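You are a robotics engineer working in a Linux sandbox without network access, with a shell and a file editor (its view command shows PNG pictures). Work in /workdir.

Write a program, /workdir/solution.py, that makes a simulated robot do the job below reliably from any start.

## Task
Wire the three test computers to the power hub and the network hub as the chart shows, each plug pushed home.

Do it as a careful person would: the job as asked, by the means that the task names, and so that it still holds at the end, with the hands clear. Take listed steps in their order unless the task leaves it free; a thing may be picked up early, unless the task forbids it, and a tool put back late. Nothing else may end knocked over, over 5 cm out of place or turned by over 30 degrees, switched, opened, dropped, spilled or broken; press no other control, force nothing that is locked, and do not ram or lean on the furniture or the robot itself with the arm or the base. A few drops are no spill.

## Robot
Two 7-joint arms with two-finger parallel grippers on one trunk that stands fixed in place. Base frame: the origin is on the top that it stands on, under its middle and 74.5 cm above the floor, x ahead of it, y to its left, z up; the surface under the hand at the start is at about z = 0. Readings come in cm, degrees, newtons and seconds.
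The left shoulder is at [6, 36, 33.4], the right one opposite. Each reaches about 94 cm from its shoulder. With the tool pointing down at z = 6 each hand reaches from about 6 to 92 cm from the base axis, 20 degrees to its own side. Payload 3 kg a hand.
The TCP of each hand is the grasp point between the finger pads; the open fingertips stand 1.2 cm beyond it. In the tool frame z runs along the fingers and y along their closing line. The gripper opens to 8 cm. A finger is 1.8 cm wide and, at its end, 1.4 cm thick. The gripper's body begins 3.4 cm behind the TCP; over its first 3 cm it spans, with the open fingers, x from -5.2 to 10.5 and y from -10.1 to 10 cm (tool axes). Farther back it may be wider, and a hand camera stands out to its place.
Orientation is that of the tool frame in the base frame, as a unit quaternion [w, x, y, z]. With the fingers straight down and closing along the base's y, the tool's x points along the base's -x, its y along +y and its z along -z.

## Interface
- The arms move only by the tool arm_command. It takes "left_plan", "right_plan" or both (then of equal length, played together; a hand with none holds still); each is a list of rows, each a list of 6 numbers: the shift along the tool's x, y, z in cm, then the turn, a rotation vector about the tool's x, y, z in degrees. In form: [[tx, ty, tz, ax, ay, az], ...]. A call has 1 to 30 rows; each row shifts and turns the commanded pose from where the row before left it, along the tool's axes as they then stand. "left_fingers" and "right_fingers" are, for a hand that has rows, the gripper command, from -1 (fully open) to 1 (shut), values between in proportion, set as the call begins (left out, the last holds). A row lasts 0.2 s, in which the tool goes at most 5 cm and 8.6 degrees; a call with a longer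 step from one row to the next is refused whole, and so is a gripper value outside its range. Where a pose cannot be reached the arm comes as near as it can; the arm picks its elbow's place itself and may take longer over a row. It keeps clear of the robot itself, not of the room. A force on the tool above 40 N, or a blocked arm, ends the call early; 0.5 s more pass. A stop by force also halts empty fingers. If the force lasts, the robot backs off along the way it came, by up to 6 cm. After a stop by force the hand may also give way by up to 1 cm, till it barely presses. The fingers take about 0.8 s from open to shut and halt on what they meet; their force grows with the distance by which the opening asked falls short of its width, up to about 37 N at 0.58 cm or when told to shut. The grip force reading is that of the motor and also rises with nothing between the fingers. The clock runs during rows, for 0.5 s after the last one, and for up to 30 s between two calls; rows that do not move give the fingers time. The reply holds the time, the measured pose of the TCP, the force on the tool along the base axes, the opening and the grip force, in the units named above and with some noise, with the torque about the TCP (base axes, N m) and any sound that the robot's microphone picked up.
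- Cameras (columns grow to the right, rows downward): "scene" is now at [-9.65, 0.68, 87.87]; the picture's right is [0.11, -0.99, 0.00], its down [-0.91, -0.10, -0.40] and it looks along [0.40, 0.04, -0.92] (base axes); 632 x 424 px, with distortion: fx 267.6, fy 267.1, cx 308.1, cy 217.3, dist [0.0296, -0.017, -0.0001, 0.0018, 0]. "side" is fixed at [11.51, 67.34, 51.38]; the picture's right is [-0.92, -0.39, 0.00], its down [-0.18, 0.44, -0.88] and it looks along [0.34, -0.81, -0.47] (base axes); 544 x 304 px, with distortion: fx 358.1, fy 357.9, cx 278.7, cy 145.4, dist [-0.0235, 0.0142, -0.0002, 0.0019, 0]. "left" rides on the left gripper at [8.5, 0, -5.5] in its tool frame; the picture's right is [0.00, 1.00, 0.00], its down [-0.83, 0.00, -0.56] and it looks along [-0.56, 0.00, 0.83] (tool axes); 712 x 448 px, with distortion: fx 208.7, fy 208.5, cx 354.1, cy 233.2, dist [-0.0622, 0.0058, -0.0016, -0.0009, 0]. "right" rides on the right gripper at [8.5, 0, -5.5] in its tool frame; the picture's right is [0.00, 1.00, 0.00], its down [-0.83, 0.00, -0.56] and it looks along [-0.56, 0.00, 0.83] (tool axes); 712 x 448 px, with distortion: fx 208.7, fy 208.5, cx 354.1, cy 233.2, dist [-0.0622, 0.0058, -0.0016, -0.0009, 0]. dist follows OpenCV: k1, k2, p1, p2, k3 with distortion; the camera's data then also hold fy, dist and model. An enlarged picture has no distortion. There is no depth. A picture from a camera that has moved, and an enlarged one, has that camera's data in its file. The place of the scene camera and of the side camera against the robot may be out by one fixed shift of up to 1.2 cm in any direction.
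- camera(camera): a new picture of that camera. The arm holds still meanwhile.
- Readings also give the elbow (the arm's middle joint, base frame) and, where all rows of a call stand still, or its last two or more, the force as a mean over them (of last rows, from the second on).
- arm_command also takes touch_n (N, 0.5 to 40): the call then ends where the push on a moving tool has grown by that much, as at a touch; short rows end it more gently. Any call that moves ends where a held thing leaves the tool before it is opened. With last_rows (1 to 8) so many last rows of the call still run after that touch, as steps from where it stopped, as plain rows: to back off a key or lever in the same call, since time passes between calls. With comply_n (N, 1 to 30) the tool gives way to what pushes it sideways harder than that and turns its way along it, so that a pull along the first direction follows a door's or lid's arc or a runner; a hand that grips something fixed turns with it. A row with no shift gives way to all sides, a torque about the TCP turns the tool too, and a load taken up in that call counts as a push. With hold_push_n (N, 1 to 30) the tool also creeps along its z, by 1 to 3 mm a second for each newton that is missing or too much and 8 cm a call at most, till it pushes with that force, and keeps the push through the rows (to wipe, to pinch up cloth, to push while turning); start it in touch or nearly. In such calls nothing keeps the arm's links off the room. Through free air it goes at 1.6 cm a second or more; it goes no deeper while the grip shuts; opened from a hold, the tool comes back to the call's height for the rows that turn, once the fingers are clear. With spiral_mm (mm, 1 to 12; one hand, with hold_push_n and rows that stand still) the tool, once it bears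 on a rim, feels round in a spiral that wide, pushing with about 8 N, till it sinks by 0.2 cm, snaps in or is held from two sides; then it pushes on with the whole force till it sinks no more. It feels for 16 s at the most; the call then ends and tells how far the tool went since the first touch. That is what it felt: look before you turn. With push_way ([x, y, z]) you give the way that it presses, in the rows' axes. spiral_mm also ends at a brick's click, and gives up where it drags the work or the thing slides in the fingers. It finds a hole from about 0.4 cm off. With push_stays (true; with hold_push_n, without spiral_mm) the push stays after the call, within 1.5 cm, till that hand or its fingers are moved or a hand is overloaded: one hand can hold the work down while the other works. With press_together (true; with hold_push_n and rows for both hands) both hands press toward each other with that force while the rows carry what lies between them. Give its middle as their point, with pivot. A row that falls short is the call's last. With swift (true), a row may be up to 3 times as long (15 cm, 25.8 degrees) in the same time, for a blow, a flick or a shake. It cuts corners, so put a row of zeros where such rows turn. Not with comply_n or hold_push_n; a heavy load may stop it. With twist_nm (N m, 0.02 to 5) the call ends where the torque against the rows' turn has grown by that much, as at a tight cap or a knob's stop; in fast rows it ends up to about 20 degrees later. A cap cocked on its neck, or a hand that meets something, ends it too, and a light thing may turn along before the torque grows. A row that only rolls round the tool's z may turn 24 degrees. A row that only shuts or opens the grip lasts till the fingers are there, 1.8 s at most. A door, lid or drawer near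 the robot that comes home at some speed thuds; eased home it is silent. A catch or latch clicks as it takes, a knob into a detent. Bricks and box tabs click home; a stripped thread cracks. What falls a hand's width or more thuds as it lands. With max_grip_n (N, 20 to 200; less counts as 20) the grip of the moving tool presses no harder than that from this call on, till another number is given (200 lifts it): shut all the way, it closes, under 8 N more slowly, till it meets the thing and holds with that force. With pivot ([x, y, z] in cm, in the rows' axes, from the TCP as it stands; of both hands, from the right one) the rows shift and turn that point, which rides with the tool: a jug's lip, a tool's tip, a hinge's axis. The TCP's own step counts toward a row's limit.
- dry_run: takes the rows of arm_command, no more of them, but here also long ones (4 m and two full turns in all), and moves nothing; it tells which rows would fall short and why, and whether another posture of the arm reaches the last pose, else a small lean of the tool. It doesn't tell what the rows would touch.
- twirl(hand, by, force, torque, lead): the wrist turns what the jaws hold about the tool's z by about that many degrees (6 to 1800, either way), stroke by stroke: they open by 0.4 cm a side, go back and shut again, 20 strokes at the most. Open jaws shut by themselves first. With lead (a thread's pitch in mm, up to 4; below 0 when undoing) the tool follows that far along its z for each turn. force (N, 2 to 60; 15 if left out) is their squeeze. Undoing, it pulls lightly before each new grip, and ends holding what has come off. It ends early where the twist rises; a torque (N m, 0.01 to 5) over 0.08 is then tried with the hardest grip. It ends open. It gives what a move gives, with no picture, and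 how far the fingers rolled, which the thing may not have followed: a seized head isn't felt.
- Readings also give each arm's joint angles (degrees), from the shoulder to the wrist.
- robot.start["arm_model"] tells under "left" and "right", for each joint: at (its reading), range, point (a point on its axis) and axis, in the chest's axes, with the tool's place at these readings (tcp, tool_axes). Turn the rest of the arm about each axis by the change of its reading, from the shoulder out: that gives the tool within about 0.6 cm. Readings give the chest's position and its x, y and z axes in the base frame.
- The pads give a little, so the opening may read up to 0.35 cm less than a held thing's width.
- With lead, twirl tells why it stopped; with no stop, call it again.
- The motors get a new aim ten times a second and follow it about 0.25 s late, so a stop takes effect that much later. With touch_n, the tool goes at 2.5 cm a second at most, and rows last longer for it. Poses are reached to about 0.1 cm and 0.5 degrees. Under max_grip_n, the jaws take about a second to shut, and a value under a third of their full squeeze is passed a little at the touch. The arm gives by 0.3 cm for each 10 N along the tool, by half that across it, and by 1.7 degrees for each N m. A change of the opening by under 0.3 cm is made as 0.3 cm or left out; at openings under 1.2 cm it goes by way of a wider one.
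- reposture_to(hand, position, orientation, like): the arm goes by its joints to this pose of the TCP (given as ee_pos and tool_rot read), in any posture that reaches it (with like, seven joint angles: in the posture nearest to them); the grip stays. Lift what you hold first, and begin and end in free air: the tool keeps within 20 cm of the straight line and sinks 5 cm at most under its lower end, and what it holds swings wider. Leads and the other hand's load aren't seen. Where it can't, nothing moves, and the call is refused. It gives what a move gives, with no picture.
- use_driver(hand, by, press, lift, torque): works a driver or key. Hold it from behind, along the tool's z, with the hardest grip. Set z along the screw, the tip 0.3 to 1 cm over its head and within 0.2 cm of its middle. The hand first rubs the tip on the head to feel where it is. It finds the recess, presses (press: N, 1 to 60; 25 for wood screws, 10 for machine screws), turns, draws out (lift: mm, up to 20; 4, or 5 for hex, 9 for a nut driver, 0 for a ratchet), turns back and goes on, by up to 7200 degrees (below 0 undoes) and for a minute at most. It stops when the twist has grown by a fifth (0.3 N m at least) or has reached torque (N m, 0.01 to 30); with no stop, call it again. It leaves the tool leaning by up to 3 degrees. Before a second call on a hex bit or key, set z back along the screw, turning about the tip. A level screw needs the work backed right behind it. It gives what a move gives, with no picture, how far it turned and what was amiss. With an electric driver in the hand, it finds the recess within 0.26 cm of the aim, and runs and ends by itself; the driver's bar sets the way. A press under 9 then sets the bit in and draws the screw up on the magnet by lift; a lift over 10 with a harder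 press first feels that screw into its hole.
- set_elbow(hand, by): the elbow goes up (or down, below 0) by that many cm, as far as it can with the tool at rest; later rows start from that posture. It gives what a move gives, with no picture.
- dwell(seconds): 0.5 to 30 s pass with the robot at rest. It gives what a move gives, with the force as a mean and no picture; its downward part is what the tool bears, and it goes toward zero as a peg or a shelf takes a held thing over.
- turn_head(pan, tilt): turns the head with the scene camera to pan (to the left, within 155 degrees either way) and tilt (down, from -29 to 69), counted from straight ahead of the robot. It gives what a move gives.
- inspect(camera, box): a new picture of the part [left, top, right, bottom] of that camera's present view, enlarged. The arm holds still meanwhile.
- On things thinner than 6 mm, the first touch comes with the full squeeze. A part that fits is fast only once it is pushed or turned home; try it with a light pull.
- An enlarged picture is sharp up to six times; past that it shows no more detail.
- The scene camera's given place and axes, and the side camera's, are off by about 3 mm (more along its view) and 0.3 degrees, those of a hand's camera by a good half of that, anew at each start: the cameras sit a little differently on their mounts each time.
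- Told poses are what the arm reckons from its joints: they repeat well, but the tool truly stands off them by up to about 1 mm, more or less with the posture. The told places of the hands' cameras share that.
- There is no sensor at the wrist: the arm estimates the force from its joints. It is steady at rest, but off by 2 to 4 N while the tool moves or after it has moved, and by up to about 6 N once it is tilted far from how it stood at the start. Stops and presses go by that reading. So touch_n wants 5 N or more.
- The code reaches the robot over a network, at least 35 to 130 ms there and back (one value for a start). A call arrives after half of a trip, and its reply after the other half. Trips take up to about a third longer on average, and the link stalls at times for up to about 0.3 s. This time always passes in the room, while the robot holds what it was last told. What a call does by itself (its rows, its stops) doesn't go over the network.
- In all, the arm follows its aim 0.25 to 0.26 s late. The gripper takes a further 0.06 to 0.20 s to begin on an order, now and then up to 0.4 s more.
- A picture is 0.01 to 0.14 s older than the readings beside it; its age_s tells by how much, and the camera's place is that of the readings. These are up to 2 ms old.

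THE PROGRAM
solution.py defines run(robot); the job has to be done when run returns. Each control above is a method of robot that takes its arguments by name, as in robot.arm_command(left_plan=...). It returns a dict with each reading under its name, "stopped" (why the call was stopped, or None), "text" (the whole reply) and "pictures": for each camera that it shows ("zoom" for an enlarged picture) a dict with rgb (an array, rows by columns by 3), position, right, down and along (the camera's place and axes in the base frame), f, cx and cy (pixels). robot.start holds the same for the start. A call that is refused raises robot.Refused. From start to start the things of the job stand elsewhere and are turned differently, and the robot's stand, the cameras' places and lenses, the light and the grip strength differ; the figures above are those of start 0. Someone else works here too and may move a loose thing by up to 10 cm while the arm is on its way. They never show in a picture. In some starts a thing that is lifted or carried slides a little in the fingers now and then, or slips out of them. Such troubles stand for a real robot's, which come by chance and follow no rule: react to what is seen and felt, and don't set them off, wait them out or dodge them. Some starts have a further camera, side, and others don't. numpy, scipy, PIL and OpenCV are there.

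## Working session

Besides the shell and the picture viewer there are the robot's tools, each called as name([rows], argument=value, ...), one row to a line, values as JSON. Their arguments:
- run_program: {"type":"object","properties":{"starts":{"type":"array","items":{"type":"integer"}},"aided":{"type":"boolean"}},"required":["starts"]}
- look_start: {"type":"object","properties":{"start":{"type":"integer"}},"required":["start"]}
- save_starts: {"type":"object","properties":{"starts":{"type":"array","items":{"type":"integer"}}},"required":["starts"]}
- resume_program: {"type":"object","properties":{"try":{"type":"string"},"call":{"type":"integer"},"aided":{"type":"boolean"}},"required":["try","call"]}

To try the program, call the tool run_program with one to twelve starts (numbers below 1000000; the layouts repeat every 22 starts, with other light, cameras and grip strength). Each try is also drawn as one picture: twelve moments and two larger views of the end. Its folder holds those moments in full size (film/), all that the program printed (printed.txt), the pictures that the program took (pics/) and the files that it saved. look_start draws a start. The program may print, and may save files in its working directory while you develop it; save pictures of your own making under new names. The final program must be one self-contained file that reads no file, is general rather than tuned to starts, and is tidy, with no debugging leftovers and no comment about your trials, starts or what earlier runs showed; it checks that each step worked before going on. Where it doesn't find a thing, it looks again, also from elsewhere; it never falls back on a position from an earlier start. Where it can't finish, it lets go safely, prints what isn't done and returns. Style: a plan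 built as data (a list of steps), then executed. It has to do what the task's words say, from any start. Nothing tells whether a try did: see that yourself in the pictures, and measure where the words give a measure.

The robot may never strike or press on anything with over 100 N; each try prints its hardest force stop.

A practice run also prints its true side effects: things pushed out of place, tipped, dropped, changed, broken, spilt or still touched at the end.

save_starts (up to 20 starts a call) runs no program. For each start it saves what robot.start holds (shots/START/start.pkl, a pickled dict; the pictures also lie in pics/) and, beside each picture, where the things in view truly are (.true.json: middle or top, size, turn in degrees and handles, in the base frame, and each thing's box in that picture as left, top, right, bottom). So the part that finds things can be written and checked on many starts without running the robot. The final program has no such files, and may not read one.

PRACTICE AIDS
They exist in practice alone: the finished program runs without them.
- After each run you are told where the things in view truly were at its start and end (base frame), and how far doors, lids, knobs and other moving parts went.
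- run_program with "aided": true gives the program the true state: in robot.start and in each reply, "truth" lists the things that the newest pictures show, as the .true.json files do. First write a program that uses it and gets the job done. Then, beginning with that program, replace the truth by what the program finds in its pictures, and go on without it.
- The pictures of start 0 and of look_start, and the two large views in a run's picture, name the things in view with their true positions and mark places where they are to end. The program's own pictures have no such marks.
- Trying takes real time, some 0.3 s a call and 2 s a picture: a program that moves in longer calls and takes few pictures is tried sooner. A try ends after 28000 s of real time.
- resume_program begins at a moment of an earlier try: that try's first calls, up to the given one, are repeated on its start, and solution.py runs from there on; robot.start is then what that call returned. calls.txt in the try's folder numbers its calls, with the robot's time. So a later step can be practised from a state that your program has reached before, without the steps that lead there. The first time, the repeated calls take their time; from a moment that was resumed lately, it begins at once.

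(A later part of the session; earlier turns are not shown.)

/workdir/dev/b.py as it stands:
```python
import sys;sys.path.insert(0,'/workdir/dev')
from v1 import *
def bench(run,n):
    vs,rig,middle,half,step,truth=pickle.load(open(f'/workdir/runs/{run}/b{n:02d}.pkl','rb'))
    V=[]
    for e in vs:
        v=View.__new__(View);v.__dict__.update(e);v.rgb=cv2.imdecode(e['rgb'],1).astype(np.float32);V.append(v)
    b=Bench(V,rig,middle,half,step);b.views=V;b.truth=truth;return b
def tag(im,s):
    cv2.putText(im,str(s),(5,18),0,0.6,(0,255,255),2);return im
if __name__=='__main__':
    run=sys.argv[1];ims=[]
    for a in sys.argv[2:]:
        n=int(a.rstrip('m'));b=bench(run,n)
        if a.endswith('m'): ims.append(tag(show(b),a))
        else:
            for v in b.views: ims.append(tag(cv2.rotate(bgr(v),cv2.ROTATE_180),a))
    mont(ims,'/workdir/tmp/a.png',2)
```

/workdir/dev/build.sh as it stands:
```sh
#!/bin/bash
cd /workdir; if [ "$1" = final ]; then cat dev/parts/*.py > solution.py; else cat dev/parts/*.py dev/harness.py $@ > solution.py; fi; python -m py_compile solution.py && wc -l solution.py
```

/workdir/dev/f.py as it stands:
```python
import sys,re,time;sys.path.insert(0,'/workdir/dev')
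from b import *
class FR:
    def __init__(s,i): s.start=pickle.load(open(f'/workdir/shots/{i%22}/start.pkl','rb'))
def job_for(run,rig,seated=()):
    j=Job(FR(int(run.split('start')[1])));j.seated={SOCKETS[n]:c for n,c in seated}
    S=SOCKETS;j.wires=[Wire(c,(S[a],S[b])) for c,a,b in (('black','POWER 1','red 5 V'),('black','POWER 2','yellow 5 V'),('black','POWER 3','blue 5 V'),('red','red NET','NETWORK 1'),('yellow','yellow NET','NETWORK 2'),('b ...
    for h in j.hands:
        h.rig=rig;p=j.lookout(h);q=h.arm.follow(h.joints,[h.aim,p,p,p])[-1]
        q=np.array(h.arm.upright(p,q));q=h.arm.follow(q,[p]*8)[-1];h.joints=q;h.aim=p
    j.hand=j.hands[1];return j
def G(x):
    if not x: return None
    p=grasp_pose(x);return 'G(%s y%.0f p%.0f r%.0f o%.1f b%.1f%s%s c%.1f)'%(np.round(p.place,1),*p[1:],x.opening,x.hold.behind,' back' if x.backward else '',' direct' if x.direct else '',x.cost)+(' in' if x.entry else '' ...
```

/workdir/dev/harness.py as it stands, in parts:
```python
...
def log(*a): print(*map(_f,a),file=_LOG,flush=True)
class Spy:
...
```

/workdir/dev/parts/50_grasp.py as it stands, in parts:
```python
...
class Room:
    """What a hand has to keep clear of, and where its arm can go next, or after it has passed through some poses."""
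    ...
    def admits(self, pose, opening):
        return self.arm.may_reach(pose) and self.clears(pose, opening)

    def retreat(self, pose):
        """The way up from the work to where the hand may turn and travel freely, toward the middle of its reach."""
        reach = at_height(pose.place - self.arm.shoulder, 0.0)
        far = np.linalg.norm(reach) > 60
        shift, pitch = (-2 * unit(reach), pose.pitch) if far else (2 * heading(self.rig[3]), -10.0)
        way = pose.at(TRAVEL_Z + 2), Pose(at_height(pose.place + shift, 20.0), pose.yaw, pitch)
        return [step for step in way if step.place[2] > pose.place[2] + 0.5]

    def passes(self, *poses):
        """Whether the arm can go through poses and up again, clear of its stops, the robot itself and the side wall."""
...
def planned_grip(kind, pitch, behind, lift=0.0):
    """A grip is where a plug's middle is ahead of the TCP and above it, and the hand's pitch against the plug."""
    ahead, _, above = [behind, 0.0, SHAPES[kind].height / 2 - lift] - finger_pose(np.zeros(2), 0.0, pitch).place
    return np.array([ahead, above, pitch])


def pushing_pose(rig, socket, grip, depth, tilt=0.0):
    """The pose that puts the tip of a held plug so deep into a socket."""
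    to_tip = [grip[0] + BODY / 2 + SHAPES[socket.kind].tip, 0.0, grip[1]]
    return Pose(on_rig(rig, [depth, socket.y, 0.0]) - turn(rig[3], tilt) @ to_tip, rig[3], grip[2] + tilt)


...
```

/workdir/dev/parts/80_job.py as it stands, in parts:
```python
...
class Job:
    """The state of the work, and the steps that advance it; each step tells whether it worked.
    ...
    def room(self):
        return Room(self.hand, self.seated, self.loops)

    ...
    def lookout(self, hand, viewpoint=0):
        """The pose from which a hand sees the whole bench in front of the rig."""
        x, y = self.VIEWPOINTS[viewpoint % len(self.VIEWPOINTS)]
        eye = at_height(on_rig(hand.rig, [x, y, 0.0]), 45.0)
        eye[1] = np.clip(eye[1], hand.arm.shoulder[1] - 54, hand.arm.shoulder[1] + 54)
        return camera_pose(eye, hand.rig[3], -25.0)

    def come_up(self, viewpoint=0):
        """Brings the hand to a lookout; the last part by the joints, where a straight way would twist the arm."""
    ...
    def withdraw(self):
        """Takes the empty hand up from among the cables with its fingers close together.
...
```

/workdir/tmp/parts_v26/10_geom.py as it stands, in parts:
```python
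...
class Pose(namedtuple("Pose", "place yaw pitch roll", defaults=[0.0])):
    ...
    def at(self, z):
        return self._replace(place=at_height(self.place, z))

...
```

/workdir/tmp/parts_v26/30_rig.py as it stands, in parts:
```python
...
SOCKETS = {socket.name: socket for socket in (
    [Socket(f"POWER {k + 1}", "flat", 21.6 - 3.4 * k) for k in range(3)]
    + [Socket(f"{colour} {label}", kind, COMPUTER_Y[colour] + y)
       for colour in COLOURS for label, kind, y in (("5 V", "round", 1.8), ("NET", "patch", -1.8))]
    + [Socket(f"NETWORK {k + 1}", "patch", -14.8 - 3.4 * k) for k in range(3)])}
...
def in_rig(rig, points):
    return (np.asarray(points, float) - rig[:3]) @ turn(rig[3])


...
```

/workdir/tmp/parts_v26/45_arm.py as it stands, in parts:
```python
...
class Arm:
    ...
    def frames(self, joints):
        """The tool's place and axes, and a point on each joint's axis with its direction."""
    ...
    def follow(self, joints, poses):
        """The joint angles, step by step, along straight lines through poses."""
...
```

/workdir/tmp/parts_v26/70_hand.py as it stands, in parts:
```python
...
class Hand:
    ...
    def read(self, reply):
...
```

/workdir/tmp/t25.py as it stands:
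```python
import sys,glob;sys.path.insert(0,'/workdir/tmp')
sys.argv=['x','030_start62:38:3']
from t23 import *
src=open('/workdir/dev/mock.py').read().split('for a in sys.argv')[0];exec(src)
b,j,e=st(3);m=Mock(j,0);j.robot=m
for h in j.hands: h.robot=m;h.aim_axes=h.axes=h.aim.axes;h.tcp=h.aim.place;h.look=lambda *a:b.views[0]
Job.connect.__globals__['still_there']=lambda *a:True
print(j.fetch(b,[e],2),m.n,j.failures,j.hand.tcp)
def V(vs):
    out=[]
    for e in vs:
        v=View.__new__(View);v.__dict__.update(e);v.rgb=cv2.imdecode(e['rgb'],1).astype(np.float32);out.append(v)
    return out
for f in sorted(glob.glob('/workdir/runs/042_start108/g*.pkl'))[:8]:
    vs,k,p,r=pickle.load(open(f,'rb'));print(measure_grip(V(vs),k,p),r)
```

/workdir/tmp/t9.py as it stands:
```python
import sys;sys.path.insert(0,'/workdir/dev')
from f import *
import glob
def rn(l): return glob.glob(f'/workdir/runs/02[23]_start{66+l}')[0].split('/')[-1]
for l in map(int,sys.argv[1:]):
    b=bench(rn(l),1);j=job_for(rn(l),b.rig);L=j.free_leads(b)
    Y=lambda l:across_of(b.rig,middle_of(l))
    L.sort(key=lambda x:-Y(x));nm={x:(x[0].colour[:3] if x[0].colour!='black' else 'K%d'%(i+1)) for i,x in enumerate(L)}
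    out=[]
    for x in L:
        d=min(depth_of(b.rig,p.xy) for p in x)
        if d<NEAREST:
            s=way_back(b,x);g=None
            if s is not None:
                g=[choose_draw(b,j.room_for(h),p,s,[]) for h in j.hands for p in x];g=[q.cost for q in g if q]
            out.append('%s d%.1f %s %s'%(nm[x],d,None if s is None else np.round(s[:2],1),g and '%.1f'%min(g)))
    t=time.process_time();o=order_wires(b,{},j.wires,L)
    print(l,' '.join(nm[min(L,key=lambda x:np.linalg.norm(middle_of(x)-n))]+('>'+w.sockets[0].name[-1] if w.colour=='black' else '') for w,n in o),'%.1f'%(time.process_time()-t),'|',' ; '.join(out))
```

```bash
cd /workdir; cat > tmp/t27.py <<'E'
import sys,glob;sys.path.insert(0,'/workdir/dev')
from f import *
for run in ['044_start113','044_start116','044_start114','042_start216','042_start122','028_start38']:
    L=open(f'/workdir/runs/{run}/log.txt').read()
    rig=np.array([float(v) for v in re.search(r'calibrate right -> True \[(.*?)\]',L)[1].split()])
    j=job_for(run,rig);print(run,rig)
    for h in j.hands:
        out=[]
        for v in range(4):
            p=j.lookout(h,v);c=h.arm.follow(h.joints,[h.aim,p])
            out.append((round(float(min(in_rig(rig,h.arm.frames(q)[2][3])[1] for q in c)),1),Room(h,{},{}).passes(p)))
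        print('  ',h.name,out)
        res=[]
        for s in SOCKETS.values():
            for pitch in (4,20,-10):
                home=pushing_pose(rig,s,planned_grip(s.kind,pitch,0.0),1.0)
                r=Room(h,{},{})
                if r.admits(home,1.5) and r.passes(home.at(7.4),home):
                    r2=Room(h,{},{},[home.at(7.4),home,home.at(9.4)]);w=r2.retreat(r2.pose)
                    res.append('.' if r2.passes(*w,j.lookout(h)) else 'H')
                else: res.append('x')
            res.append(' ')
        print('     ',''.join(res))
E
python tmp/t27.py; python tmp/t9.py 1 18 | tail -20; python tmp/t25.py | tail
```

```text
044_start113 [40.42 -6.99  4.16  0.03]
   right [(-30.7, np.True_), (-30.7, np.True_), (-31.6, np.True_), (-30.7, np.True_)]
      ..x ..x ..x ..x .x. .xx .x. .xx .x. .x. .x. .x. 
   left [(36.0, np.True_), (36.0, np.True_), (28.9, np.True_), (36.0, np.True_)]
      .xx .xx .xx ..x ... ..x ... ..x ... ... ... ... 
044_start116 [45.47 -7.05  4.17 -0.11]
   right [(-28.1, np.True_), (-28.1, np.True_), (-28.8, np.True_), (-28.1, np.True_)]
      ..x ..x ..x ..x ... ..x .x. .xx .x. .x. .x. .x. 
   left [(34.1, np.True_), (34.1, np.True_), (27.4, np.True_), (34.1, np.True_)]
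      .xx ..x ..x ..x ... ..x ... ..x ... ... ... ... 
044_start114 [ 45.44 -11.93   4.19   0.11]
   right [(-24.6, np.True_), (-24.6, np.True_), (-24.9, np.True_), (-24.6, np.True_)]
      ..x ..x ..x ..x ... .xx .x. .xx .x. .x. .x. .x. 
   left [(36.1, np.True_), (36.1, np.True_), (31.1, np.True_), (36.1, np.True_)]
      ..x ..x ..x ..x ... ..x ... ..x ... ... ... x.x 
042_start216 [ 40.39 -16.99   4.15  -0.01]
   right [(-23.2, np.True_), (-23.2, np.True_), (-23.2, np.True_), (-23.2, np.True_)]
      ..x .xx .xx .xx .x. .xx .x. .xx .x. xx. xx. xx. 
   left [(39.2, np.True_), (39.2, np.True_), (37.6, np.True_), (39.2, np.True_)]
      .xx ..x ..x ..x ... ..x ... ..x ... ... ..x xxx 
042_start122 [ 45.43 -31.98   4.15   0.06]
   right [(-4.6, np.True_), (-4.6, np.True_), (-4.9, np.True_), (-4.6, np.True_)]
      .xx .xx .xx .xx .x. .xx .x. .xx .x. .x. .x. .x. 
   left [(52.8, np.True_), (51.1, np.True_), (51.1, np.True_), (52.8, np.True_)]
      ..x ..x ..x ..x ... ..x x.x xxx xxx xxx xxx xxx 
028_start38 [ 45.5  -22.02   4.13  -0.1 ]
   right [(-15.9, np.True_), (-15.9, np.True_), (-15.9, np.True_), (-15.9, np.True_)]
      ..x ..x .xx .xx .x. .xx .x. .xx .x. .x. .x. .x. 
   left [(42.7, np.True_), (42.7, np.True_), (41.1, np.True_), (42.7, np.True_)]
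      ..x ..x ..x ..x ... ..x ... ..x ..x xxx xxx xxx 
1 K2>1 red blu K3>3 yel K1>2 0.6 | K2 d4.0 [-4.9 -1.6] 1.4 ; red d5.4 [-3.6  0.3] 1.5
18 red blu K3>3 K2>2 K1>1 yel 0.5 | K3 d4.4 [-4.5 -2.9] 0.5 ; blu d5.3 [-3.7  0.3] 0.8 ; yel d2.5 [-6.6  1.5] 2.3
True 10 [] [32.475 -4.7   20.   ]
[ 0.352 -0.89  12.   ] [ 0.352 -0.89  12.   ]
[ 0.216 -0.89   4.   ] [ 0.216 -0.89   4.   ]
[ 0.216 -0.99   4.   ] [ 0.216 -0.99   4.   ]
[ 0.496 -1.08  20.   ] [ 0.496 -1.08  20.   ]
[ 0.216 -1.103  4.   ] [ 0.216 -1.103  4.   ]
[ 0.216 -1.103  4.   ] [ 0.216 -1.103  4.   ]
[ 0.916 -0.77   4.   ] [ 0.916 -0.77   4.   ]
[ 0.216 -0.87   4.   ] [ 0.216 -0.87   4.   ]
```

```bash
cd /workdir; cat > tmp/x1.py <<'E'

def run(robot):
    robot=Spy(robot);job=Job(robot)
    for h in job.hands: h.rig=np.array([45.45,-12.02,4.14,0.0])
    job.hand=job.hands[0];job.seated={SOCKETS['red 5 V']:'black'}
    job.withdraw();print(job.hand.tcp,job.hand.opening,job.sounds)
    robot.camera(camera='right')
    job.come_up();print(job.hand.tcp,job.hand.joints,job.sounds)
    robot.camera(camera='right')
    print(open('log.txt').read())
E
dev/build.sh tmp/x1.py
```

```text
2265 solution.py
```

resume_program(try="044_start133", call=125)

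```text
start 133: the program crashed; ended at 243 s after 0 calls; force stops 0; side effects: rig lead power1 is still touched; rig lead power2 is still touched; picture: runs/046_start133/film.png
truly, at the start (base frame, cm): power lead middle [23.4, 7.6, 0.4]; flat power plug middle [32.0, 14.2, 0.5], turned -65.0 degrees; round power plug middle [32.3, 9.6, 0.6], turned -58.0 degrees; power lead middle [31.2, 8.5, 0.8]; flat power plug middle [40.9, 8.4, 0.5], turned -99.0 degrees; round power plug middle [40.1, 3.8, 0.6], turned -99.0 degrees; power lead middle [26.5, -0.3, 0.5]; flat power plug middle [36.3, -2.9, 0.5], turned -117.0 degrees; round power plug middle [34.0, -6.8, 0.6], turned -120.0 degrees; red patch lead middle [30.6, -29.6, 0.3]; red patch plug middle [40.2, -25.7, 0.6], turned -81.0 degrees; red patch plug middle [41.0, -30.2, 0.6], turned -81.0 degrees; yellow patch lead middle [23.5, -38.0, 0.3]; yellow patch plug middle [33.4, -35.4, 0.6], turned -88.0 degrees; yellow patch plug middle [33.6, -40.0, 0.6], turned -88.0 degrees; blue patch lead middle [29.0, -11.4, 0.3]
truly, at the end (base frame, cm): power lead middle [22.6, 7.2, 0.4]; flat power plug middle [31.9, 14.1, 0.5], turned -63.0 degrees; round power plug middle [32.0, 4.0, 0.6], turned -91.0 degrees; power lead middle [31.2, 0.1, 1.7]; flat power plug middle [34.6, 9.3, 0.5], turned -41.0 degrees; round power plug middle [44.2, -2.2, 4.2], turned -90.0 degrees; power lead middle [26.5, -0.2, 0.4]; flat power plug middle [36.3, -3.0, 0.5], turned -116.0 degrees; round power plug middle [34.0, -6.9, 0.6], turned -119.0 degrees; red patch lead middle [26.3, -28.8, 0.3]; red patch plug middle [35.4, -25.4, 0.6], turned -89.0 degrees; red patch plug middle [37.2, -30.3,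 0.6], turned -87.0 degrees; yellow patch lead middle [23.5, -38.0, 0.3]; yellow patch plug middle [33.4, -35.4, 0.6], turned -88.0 degrees; yellow patch plug middle [33.6, -40.0, 0.6], turned -88.0 degrees; blue patch lead middle [26.2, -10.8, 0.3]
Traceback (most recent call last):
  File "solution.py", line 2258, in run
    robot=Spy(robot);job=Job(robot)
                         ~~~^^^^^^^
  File "solution.py", line 1591, in __init__
    self.hands = [Hand(robot, name, self.sounds) for name in ("right", "left")]
                  ~~~~^^^^^^^^^^^^^^^^^^^^^^^^^^
  File "solution.py", line 1345, in __init__
    self.lens = robot.start["pictures"][name]
                ~~~~~~~~~~~~~~~~~~~~~~~^^^^^^
KeyError: 'right'
```

```bash
cd /workdir; cat > tmp/x1.py <<'E'

def run(robot):
    robot=Spy(robot)
    robot.start={**robot.start,'pictures':{n:robot.camera(camera=n)['pictures'][n] for n in('left','right')}}
    job=Job(robot)
    for h in job.hands: h.rig=np.array([45.45,-12.02,4.14,0.0])
    job.hand=job.hands[0];job.seated={SOCKETS['red 5 V']:'black'}
    job.withdraw();print(job.hand.tcp,job.hand.opening,job.sounds)
    robot.camera(camera='right')
    job.come_up();print(job.hand.tcp,job.hand.joints,job.sounds)
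    robot.camera(camera='right')
    print(open('log.txt').read())
E
dev/build.sh tmp/x1.py
```

```text
2267 solution.py
```

resume_program(try="044_start133", call=125)

```text
start 133: the program ran to its end; ended at 256 s after 9 calls; force stops 0; side effects: none; picture: runs/047_start133/film.png
truly, at the start (base frame, cm): power lead middle [23.4, 7.6, 0.4]; flat power plug middle [32.0, 14.2, 0.5], turned -65.0 degrees; round power plug middle [32.3, 9.6, 0.6], turned -58.0 degrees; power lead middle [31.2, 8.5, 0.8]; flat power plug middle [40.9, 8.4, 0.5], turned -99.0 degrees; round power plug middle [40.1, 3.8, 0.6], turned -99.0 degrees; power lead middle [26.5, -0.3, 0.5]; flat power plug middle [36.3, -2.9, 0.5], turned -117.0 degrees; round power plug middle [34.0, -6.8, 0.6], turned -120.0 degrees; red patch lead middle [30.6, -29.6, 0.3]; red patch plug middle [40.2, -25.7, 0.6], turned -81.0 degrees; red patch plug middle [41.0, -30.2, 0.6], turned -81.0 degrees; yellow patch lead middle [23.5, -38.0, 0.3]; yellow patch plug middle [33.4, -35.4, 0.6], turned -88.0 degrees; yellow patch plug middle [33.6, -40.0, 0.6], turned -88.0 degrees; blue patch lead middle [29.0, -11.4, 0.3]
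truly, at the end (base frame, cm): power lead middle [22.6, 7.2, 0.3]; flat power plug middle [31.9, 14.1, 0.5], turned -63.0 degrees; round power plug middle [32.0, 4.0, 0.6], turned -91.0 degrees; power lead middle [31.1, -2.7, 1.8]; flat power plug middle [32.1, 6.7, 0.9], turned -26.0 degrees; round power plug middle [44.2, -2.2, 4.2], turned -90.0 degrees; power lead middle [26.5, -0.2, 0.4]; flat power plug middle [36.3, -3.0, 0.5], turned -116.0 degrees; round power plug middle [34.0, -6.9, 0.6], turned -119.0 degrees; red patch lead middle [26.3, -28.8, 0.3]; red patch plug middle [35.4, -25.4, 0.6], turned -89.0 degrees; red patch plug middle [37.2, -30.3, 0.6], turned -87.0 degrees; yellow patch lead middle [23.5, -38.0, 0.3]; yellow patch plug middle [33.4, -35.4, 0.6], turned -88.0 degrees; yellow patch plug middle [33.6, -40.0, 0.6], turned -88.0 degrees; blue patch lead middle [26.2, -10.8, 0.3]
[28.93  4.04 19.98] 4.0 []
[ 36.73 -13.04  36.48] [ 24.5 -16.5   5.3 129.5  13.3  89.1  26.8] []
```

```bash
cd /workdir; cat > tmp/x1.py <<'E'

def run(robot):
    robot=Spy(robot)
    robot.start={**robot.start,'pictures':{n:robot.camera(camera=n)['pictures'][n] for n in('left','right')}}
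    job=Job(robot)
    for h in job.hands: h.rig=np.array([40.42,-6.99,4.16,0.03])
    job.hand=h=job.hands[0];job.seated={SOCKETS['POWER 1']:'black'}
    print(h.tcp,h.joints,job.room.passes(*job.room.retreat(h.aim),job.lookout(h)))
    job.come_up();print(h.tcp,h.joints,h.stopped,job.sounds)
    print(open('log.txt').read())
E
dev/build.sh tmp/x1.py
```

```text
2265 solution.py
```

resume_program(try="044_start113", call=393)

```text
start 113: the program ran to its end; ended at 740 s after 4 calls; force stops 0; side effects: none; picture: runs/048_start113/film.png
truly, at the start (base frame, cm): power lead middle [25.0, 21.5, 0.3]; flat power plug middle [35.1, 21.4, 0.5], turned -103.0 degrees; round power plug middle [34.1, 16.9, 0.6], turned -103.0 degrees; power lead middle [20.3, 6.9, 0.3]; flat power plug middle [28.6, 11.9, 0.5], turned -77.0 degrees; round power plug middle [30.8, 7.5, 0.6], turned -78.0 degrees; power lead middle [19.3, 1.7, 0.4]; flat power plug middle [29.1, -0.7, 0.5], turned -115.0 degrees; round power plug middle [27.1, -4.6, 0.6], turned -118.0 degrees; red patch lead middle [25.3, -21.9, 0.3]; red patch plug middle [34.8, -17.7, 0.6], turned -79.0 degrees; red patch plug middle [35.7, -22.3, 0.6], turned -79.0 degrees; yellow patch lead middle [27.4, -35.6, 0.3]; yellow patch plug middle [37.6, -34.2, 0.6], turned -95.0 degrees; yellow patch plug middle [37.1, -38.8, 0.6], turned -95.0 degrees; blue patch lead middle [23.5, -10.0, 0.3]
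truly, at the end (base frame, cm): power lead middle [29.8, 8.6, 2.5]; flat power plug middle [39.2, 14.6, 4.2], turned -90.0 degrees; round power plug middle [39.2, 2.8, 4.2], turned -90.0 degrees; power lead middle [30.3, 3.0, 2.5]; flat power plug middle [39.2, 11.2, 4.2], turned -90.0 degrees; round power plug middle [39.2, -5.2, 4.2], turned -90.0 degrees; power lead middle [31.2, -2.7, 2.6]; flat power plug middle [39.1, 7.8, 4.2], turned -90.0 degrees; round power plug middle [39.2, -13.2, 4.2], turned -90.0 degrees; red patch lead middle [31.1, -11.2, 2.4]; red patch plug middle [39.3, -0.8, 4.1], turned -90.0 degrees; red patch plug middle [39.4, -21.8, 4.2], turned -90.0 degrees; yellow patch lead middle [22.1, -36.2, 0.3]; yellow patch plug middle [32.0, -32.4, 0.6], turned -75.0 degrees; yellow patch plug middle [31.2, -34.5, 0.6], turned -66.0 degrees; blue patch lead middle [29.9, -22.8, 2.2]
[38.51 14.58  9.32] [ 96.5  34.4 -36.1 123.    3.5  19.9  63.6] False
[31.79 -8.   36.45] [ 52.1 -19.2 -11.7 132.4  12.7  85.4  38.3] None []
```

```bash
cd /workdir; rm -rf tmp/parts_v27; cp -r dev/parts tmp/parts_v27; dev/build.sh; cat dev/parts/20_fingers.py dev/parts/30_rig.py dev/parts/35_chart.py
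```

```text
2255 solution.py

# ------------------------------------------------------------------ the fingers, to calibrate a hand camera

def camera_shift(view, opening):
    """How far a hand camera sits from its told place (tool axes), from a picture of the open fingers."""
    tcp, axes, grey = view.tcp, view.tool, np.sqrt(view.grey())
    seams = []
    for side in (-1, 1):
        rear, top = side * (opening / 2 + 0.95), side * (opening / 2 + 0.807)
        for a, b in (([0.87, rear, -0.4], [0.87, rear, 0.85]), ([0.8, top, -0.51], [-0.7, top, -0.51])):
            points, tangents = segment(a, b, 20)
            normals = picture_normals(view, tcp + points @ axes.T, tangents @ axes.T, side * axes[:, 1])
            seams.append(Edges(view, grey, points, normals))

    def place(shift, points):
        return tcp + (points - shift) @ axes.T

    points, normals = (np.concatenate([getattr(s, part) for s in seams]) for part in ("points", "normals"))
    tries = np.array(list(itertools.product(np.arange(-0.56, 0.6, 0.08), repeat=3)))
    uv = view.project(place(tries[:, None], points))
    rise = sample(grey, uv + 2.5 * normals) - sample(grey, uv - 2.5 * normals)
    start = tries[np.argmax(np.clip(rise, -1, 1.5).sum(1))]
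    shift, share = fit_edges(lambda _: seams, place, start, [1, 1, 1], (0.12, 0.06, 0.04), 0.08)
    return shift if share > 0.7 else None


# ------------------------------------------------------------------ the rig

COLOURS = ("red", "yellow", "blue")
SOCKET_Z, BOX_TOP, RIG_HALF = 4.1, 6.2, 24.5
COMPUTER_Y = {"red": 8.0, "yellow": 0.0, "blue": -8.0}
Socket = namedtuple("Socket", "name kind y")
SOCKETS = {socket.name: socket for socket in (
    [Socket(f"POWER {k + 1}", "flat", 21.6 - 3.4 * k) for k in range(3)]
    + [Socket(f"{colour} {label}", kind, COMPUTER_Y[colour] + y)
       for colour in COLOURS for label, kind, y in (("5 V", "round", 1.8), ("NET", "patch", -1.8))]
    + [Socket(f"NETWORK {k + 1}", "patch", -14.8 - 3.4 * k) for k in range(3)])}
MOUTHS = {"flat": (0.645, 0.27), "round": (0.32, 0.32), "patch": (0.63, 0.45)}


def on_rig(rig, points):
    """Base-frame places of points given from the middle of the row of sockets; rig is x, y, z, yaw."""
    return rig[:3] + np.asarray(points, float) @ turn(rig[3]).T


def in_rig(rig, points):
    return (np.asarray(points, float) - rig[:3]) @ turn(rig[3])


def depth_of(rig, xy):
    """How far in front of the sockets a place is."""
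    return -in_rig(rig, at_height(xy, 0.0))[0]


def across_of(rig, xy):
    """How far to the left of the rig's middle a place is."""
    return in_rig(rig, at_height(xy, 0.0))[1]


def socket_place(rig, socket):
    return on_rig(rig, [0.0, socket.y, 0.0])


def rim(socket):
    """Points on the inner edge of a socket's pale rim, with their tangents and outward directions."""
    half_y, half_z = MOUTHS[socket.kind]
    if socket.kind == "round":
        angle = np.radians(np.arange(0, 360, 15))
        outward = np.stack([0 * angle, np.cos(angle), np.sin(angle)], 1)
        points = half_y * outward
    else:
        sides = [(segment([0, -0.85 * half_y, s * half_z], [0, 0.85 * half_y, s * half_z], 7)[0], [0, 0, s])
                 for s in (-1, 1)]
        sides += [(segment([0, s * half_y, -0.7 * half_z], [0, s * half_y, 0.7 * half_z], 5)[0], [0, s, 0])
                  for s in (-1, 1)]
        points = np.concatenate([side for side, _ in sides])
        outward = np.concatenate([np.tile(way, (len(side), 1)) for side, way in sides]).astype(float)
    return points + [0, socket.y, 0], np.cross([1.0, 0.0, 0.0], outward), outward


def rim_edges(view, rig, sockets):
    points, tangents, outward = (np.concatenate(part) for part in zip(*map(rim, sockets)))
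    axes = turn(rig[3])
    normals = picture_normals(view, on_rig(rig, points), tangents @ axes.T, outward @ axes.T)
    return Edges(view, np.sqrt(view.grey(0.7)), points, normals)


def search_rims(view, rig, sockets):
    """The rig shifted and turned on the bench to where its rims match the picture best."""
    edges = rim_edges(view, rig, sockets)
    gap = 0.04 * view.pixels_per_cm(rig[:3]) * edges.normals
    steps = np.arange(-2.0, 2.01, 0.06)
    shifts = np.array([[x, y, 0.0] for x in steps for y in steps])
    found = []
    for yaw in rig[3] + np.arange(-3.0, 3.1, 0.75):
        uv = view.project(on_rig(np.append(rig[:3], yaw), edges.points)[None] + shifts[:, None])
        rise = (sample(edges.image, uv + gap) - sample(edges.image, uv - 2 * gap)) * view.holds(uv, 2)
        match = np.clip(rise, -1.0, 1.0).sum(1)
        found.append((match.max(), np.append(rig[:3] + shifts[np.argmax(match)], yaw)))
    return max(found, key=lambda item: item[0])[1]


def fit_rims(views, rig, sockets, spread):
    """The rig's pose refined on the rims of the given sockets, and how well they fit."""
    edges = [rim_edges(view, rig, sockets) for view in views]
    return fit_edges(lambda _: edges, on_rig, rig, spread, (0.15, 0.08, 0.05), 0.06)


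def flatten(view, origin, down, right, shape, step):
    """The picture laid onto a plane: pixel (row, column) is at origin + step * (row * down + column * right)."""
    rows, columns = np.mgrid[:shape[0], :shape[1]]
    uv = view.project(origin + step * (rows[..., None] * np.asarray(down) + columns[..., None] * np.asarray(right)))
    return sample(view.rgb, uv), view.holds(uv)


def paint(rgb):
    """How clearly each pixel has each of the three strong colours, from 0 to 1."""
    red, green, blue = np.moveaxis(np.log(rgb + 8.0), -1, 0)
    return {"red": smoothstep(red - np.maximum(green, blue), 0.3, 0.65),
            "yellow": smoothstep(np.minimum(red, green) - blue, 0.35, 0.7) * smoothstep(green - red, -0.65, -0.45),
            "blue": smoothstep(blue - red, 0.65, 0.95) * smoothstep(blue - green, 0.2, 0.4)}


def spot_rig(view):
    """The rig's rough pose from the tops of the three computers, or None."""
    step, best = 0.25, (0.5, None)
    top = np.pad(np.ones((28, 28), np.float32), 6)
    top = cv2.GaussianBlur(top / top.sum(), (0, 0), 1.6)
    for yaw in np.arange(-30, 31, 2.5):
        axes = turn(yaw)
        corner = np.array([45.0, 0.0, BOX_TOP]) + axes @ [37.5, 62.5, 0.0]
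        rgb, seen = flatten(view, corner, -axes[:, 0], -axes[:, 1], (300, 500), step)
        match = sum(np.roll(cv2.filter2D((share * seen).astype(np.float32), -1, top),
                            round(COMPUTER_Y[colour] / step), 1) for colour, share in paint(rgb).items()) / 3
        row, column = np.unravel_index(np.argmax(match), match.shape)
        if match[row, column] > best[0]:
            face = corner - axes @ [row * step + 3.5, column * step, 0.0]
            best = (match[row, column], np.array([face[0], face[1], SOCKET_Z, yaw]))
    return best[1]


# ------------------------------------------------------------------ the chart

CHART_FOOT, CHART_LEAN = 9.8, 31.0
Wire = namedtuple("Wire", "colour sockets")


def colour_name(rgb):
    """The name of a colour on the chart; rgb is given as a share of the paper's."""
    shares = paint(np.asarray(rgb) * 200)
    strongest = max(shares, key=shares.get)
    return strongest if shares[strongest] > 0.3 else "black" if np.mean(rgb) < 0.33 else "grey"


def read_chart(view, rig):
    """The wires of the chart that leans somewhere behind the rig, or None if the picture doesn't give them all."""
    for side, yaw in sorted(itertools.product(np.arange(-9.0, 9.1, 1.5), repeat=2), key=np.linalg.norm):
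        wires = read_chart_at(view, at_height(on_rig(rig, [CHART_FOOT, side, 0.0]), 0.0), rig[3] + yaw)
        if wires:
            return wires
    return None


def read_chart_at(view, foot, yaw):
    """The wires of a chart with the middle of its foot at a place, or None if they don't make a whole wiring.

    Each wire drops from its two terminals to a level of its own, so equal drops belong together.
    """
    per_cm, axes = 12, turn(yaw)
    down = -axes @ turn(0, 90 - CHART_LEAN)[:, 0]
    corner = foot + 20 * axes[:, 1] - 22 * down
    rgb, _ = flatten(view, corner, down, -axes[:, 1], (18 * per_cm, 40 * per_cm), 1 / per_cm)
    rgb = cv2.GaussianBlur(rgb, (0, 0), 0.8)
    paper = cv2.dilate(cv2.blur(rgb, (5, 5)), np.ones((6 * per_cm, 2 * per_cm)), anchor=(per_cm, 0))
    shade = rgb / np.maximum(paper, 1.0)
    ink = shade.min(-1) < 0.68
    boxes = np.flatnonzero(ink[:8 * per_cm].mean(1) > 0.7)
    if not len(boxes):
        return None
    top = boxes[-1] + per_cm // 2
    stubs, count = ndimage.label(ink[top - 1:top + 2].all(0))
    columns = [int(round(np.flatnonzero(stubs == k + 1).mean())) for k in range(count)
               if 0.2 * per_cm < (stubs == k + 1).sum() < 0.9 * per_cm]
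    columns = [column for column in columns if per_cm <= column < 39 * per_cm]
    if len(columns) != len(SOCKETS):
        return None

    labels = {"black": [f"POWER {k}" for k in (1, 2, 3)], "grey": [f"NETWORK {k}" for k in (1, 2, 3)],
              **{colour: [f"{colour} 5 V", f"{colour} NET"] for colour in COLOURS}}
    upright = ndimage.binary_opening(ink, np.ones((int(0.8 * per_cm), 2)))
    ends = []
    for column in columns:
        beside = shade[top - int(1.5 * per_cm):top - int(0.8 * per_cm), column + np.array([-11, -10, 10, 11])]
        free = labels[colour_name(np.median(beside, (0, 1)))]
        drop = np.flatnonzero(upright[:, column - 5:column + 6].any(1))
        if not free or not len(drop):
            return None
        ends.append((drop[-1], column, SOCKETS[free.pop(0)], colour_name(shade[top, column])))

    wires = []
    ends.sort(key=lambda end: end[0])
    for first, second in zip(ends[::2], ends[1::2]):
        (drop, left, a, colour), (other_drop, right, b, other_colour) = sorted((first, second), key=lambda end: end[1])
        level = (drop + other_drop) // 2
        joined = abs(drop - other_drop) < 0.6 * per_cm and ink[level - 5:level + 1, left:right].any(0).mean() > 0.7
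        kinds = {a.kind, b.kind} == ({"flat", "round"} if colour == "black" else {"patch"})
        if not (joined and kinds and colour == other_colour):
            return None
        wires.append(Wire(colour, (a, b)))
    return wires if sorted(wire.colour for wire in wires) == sorted(("black",) * 3 + COLOURS) else None
```

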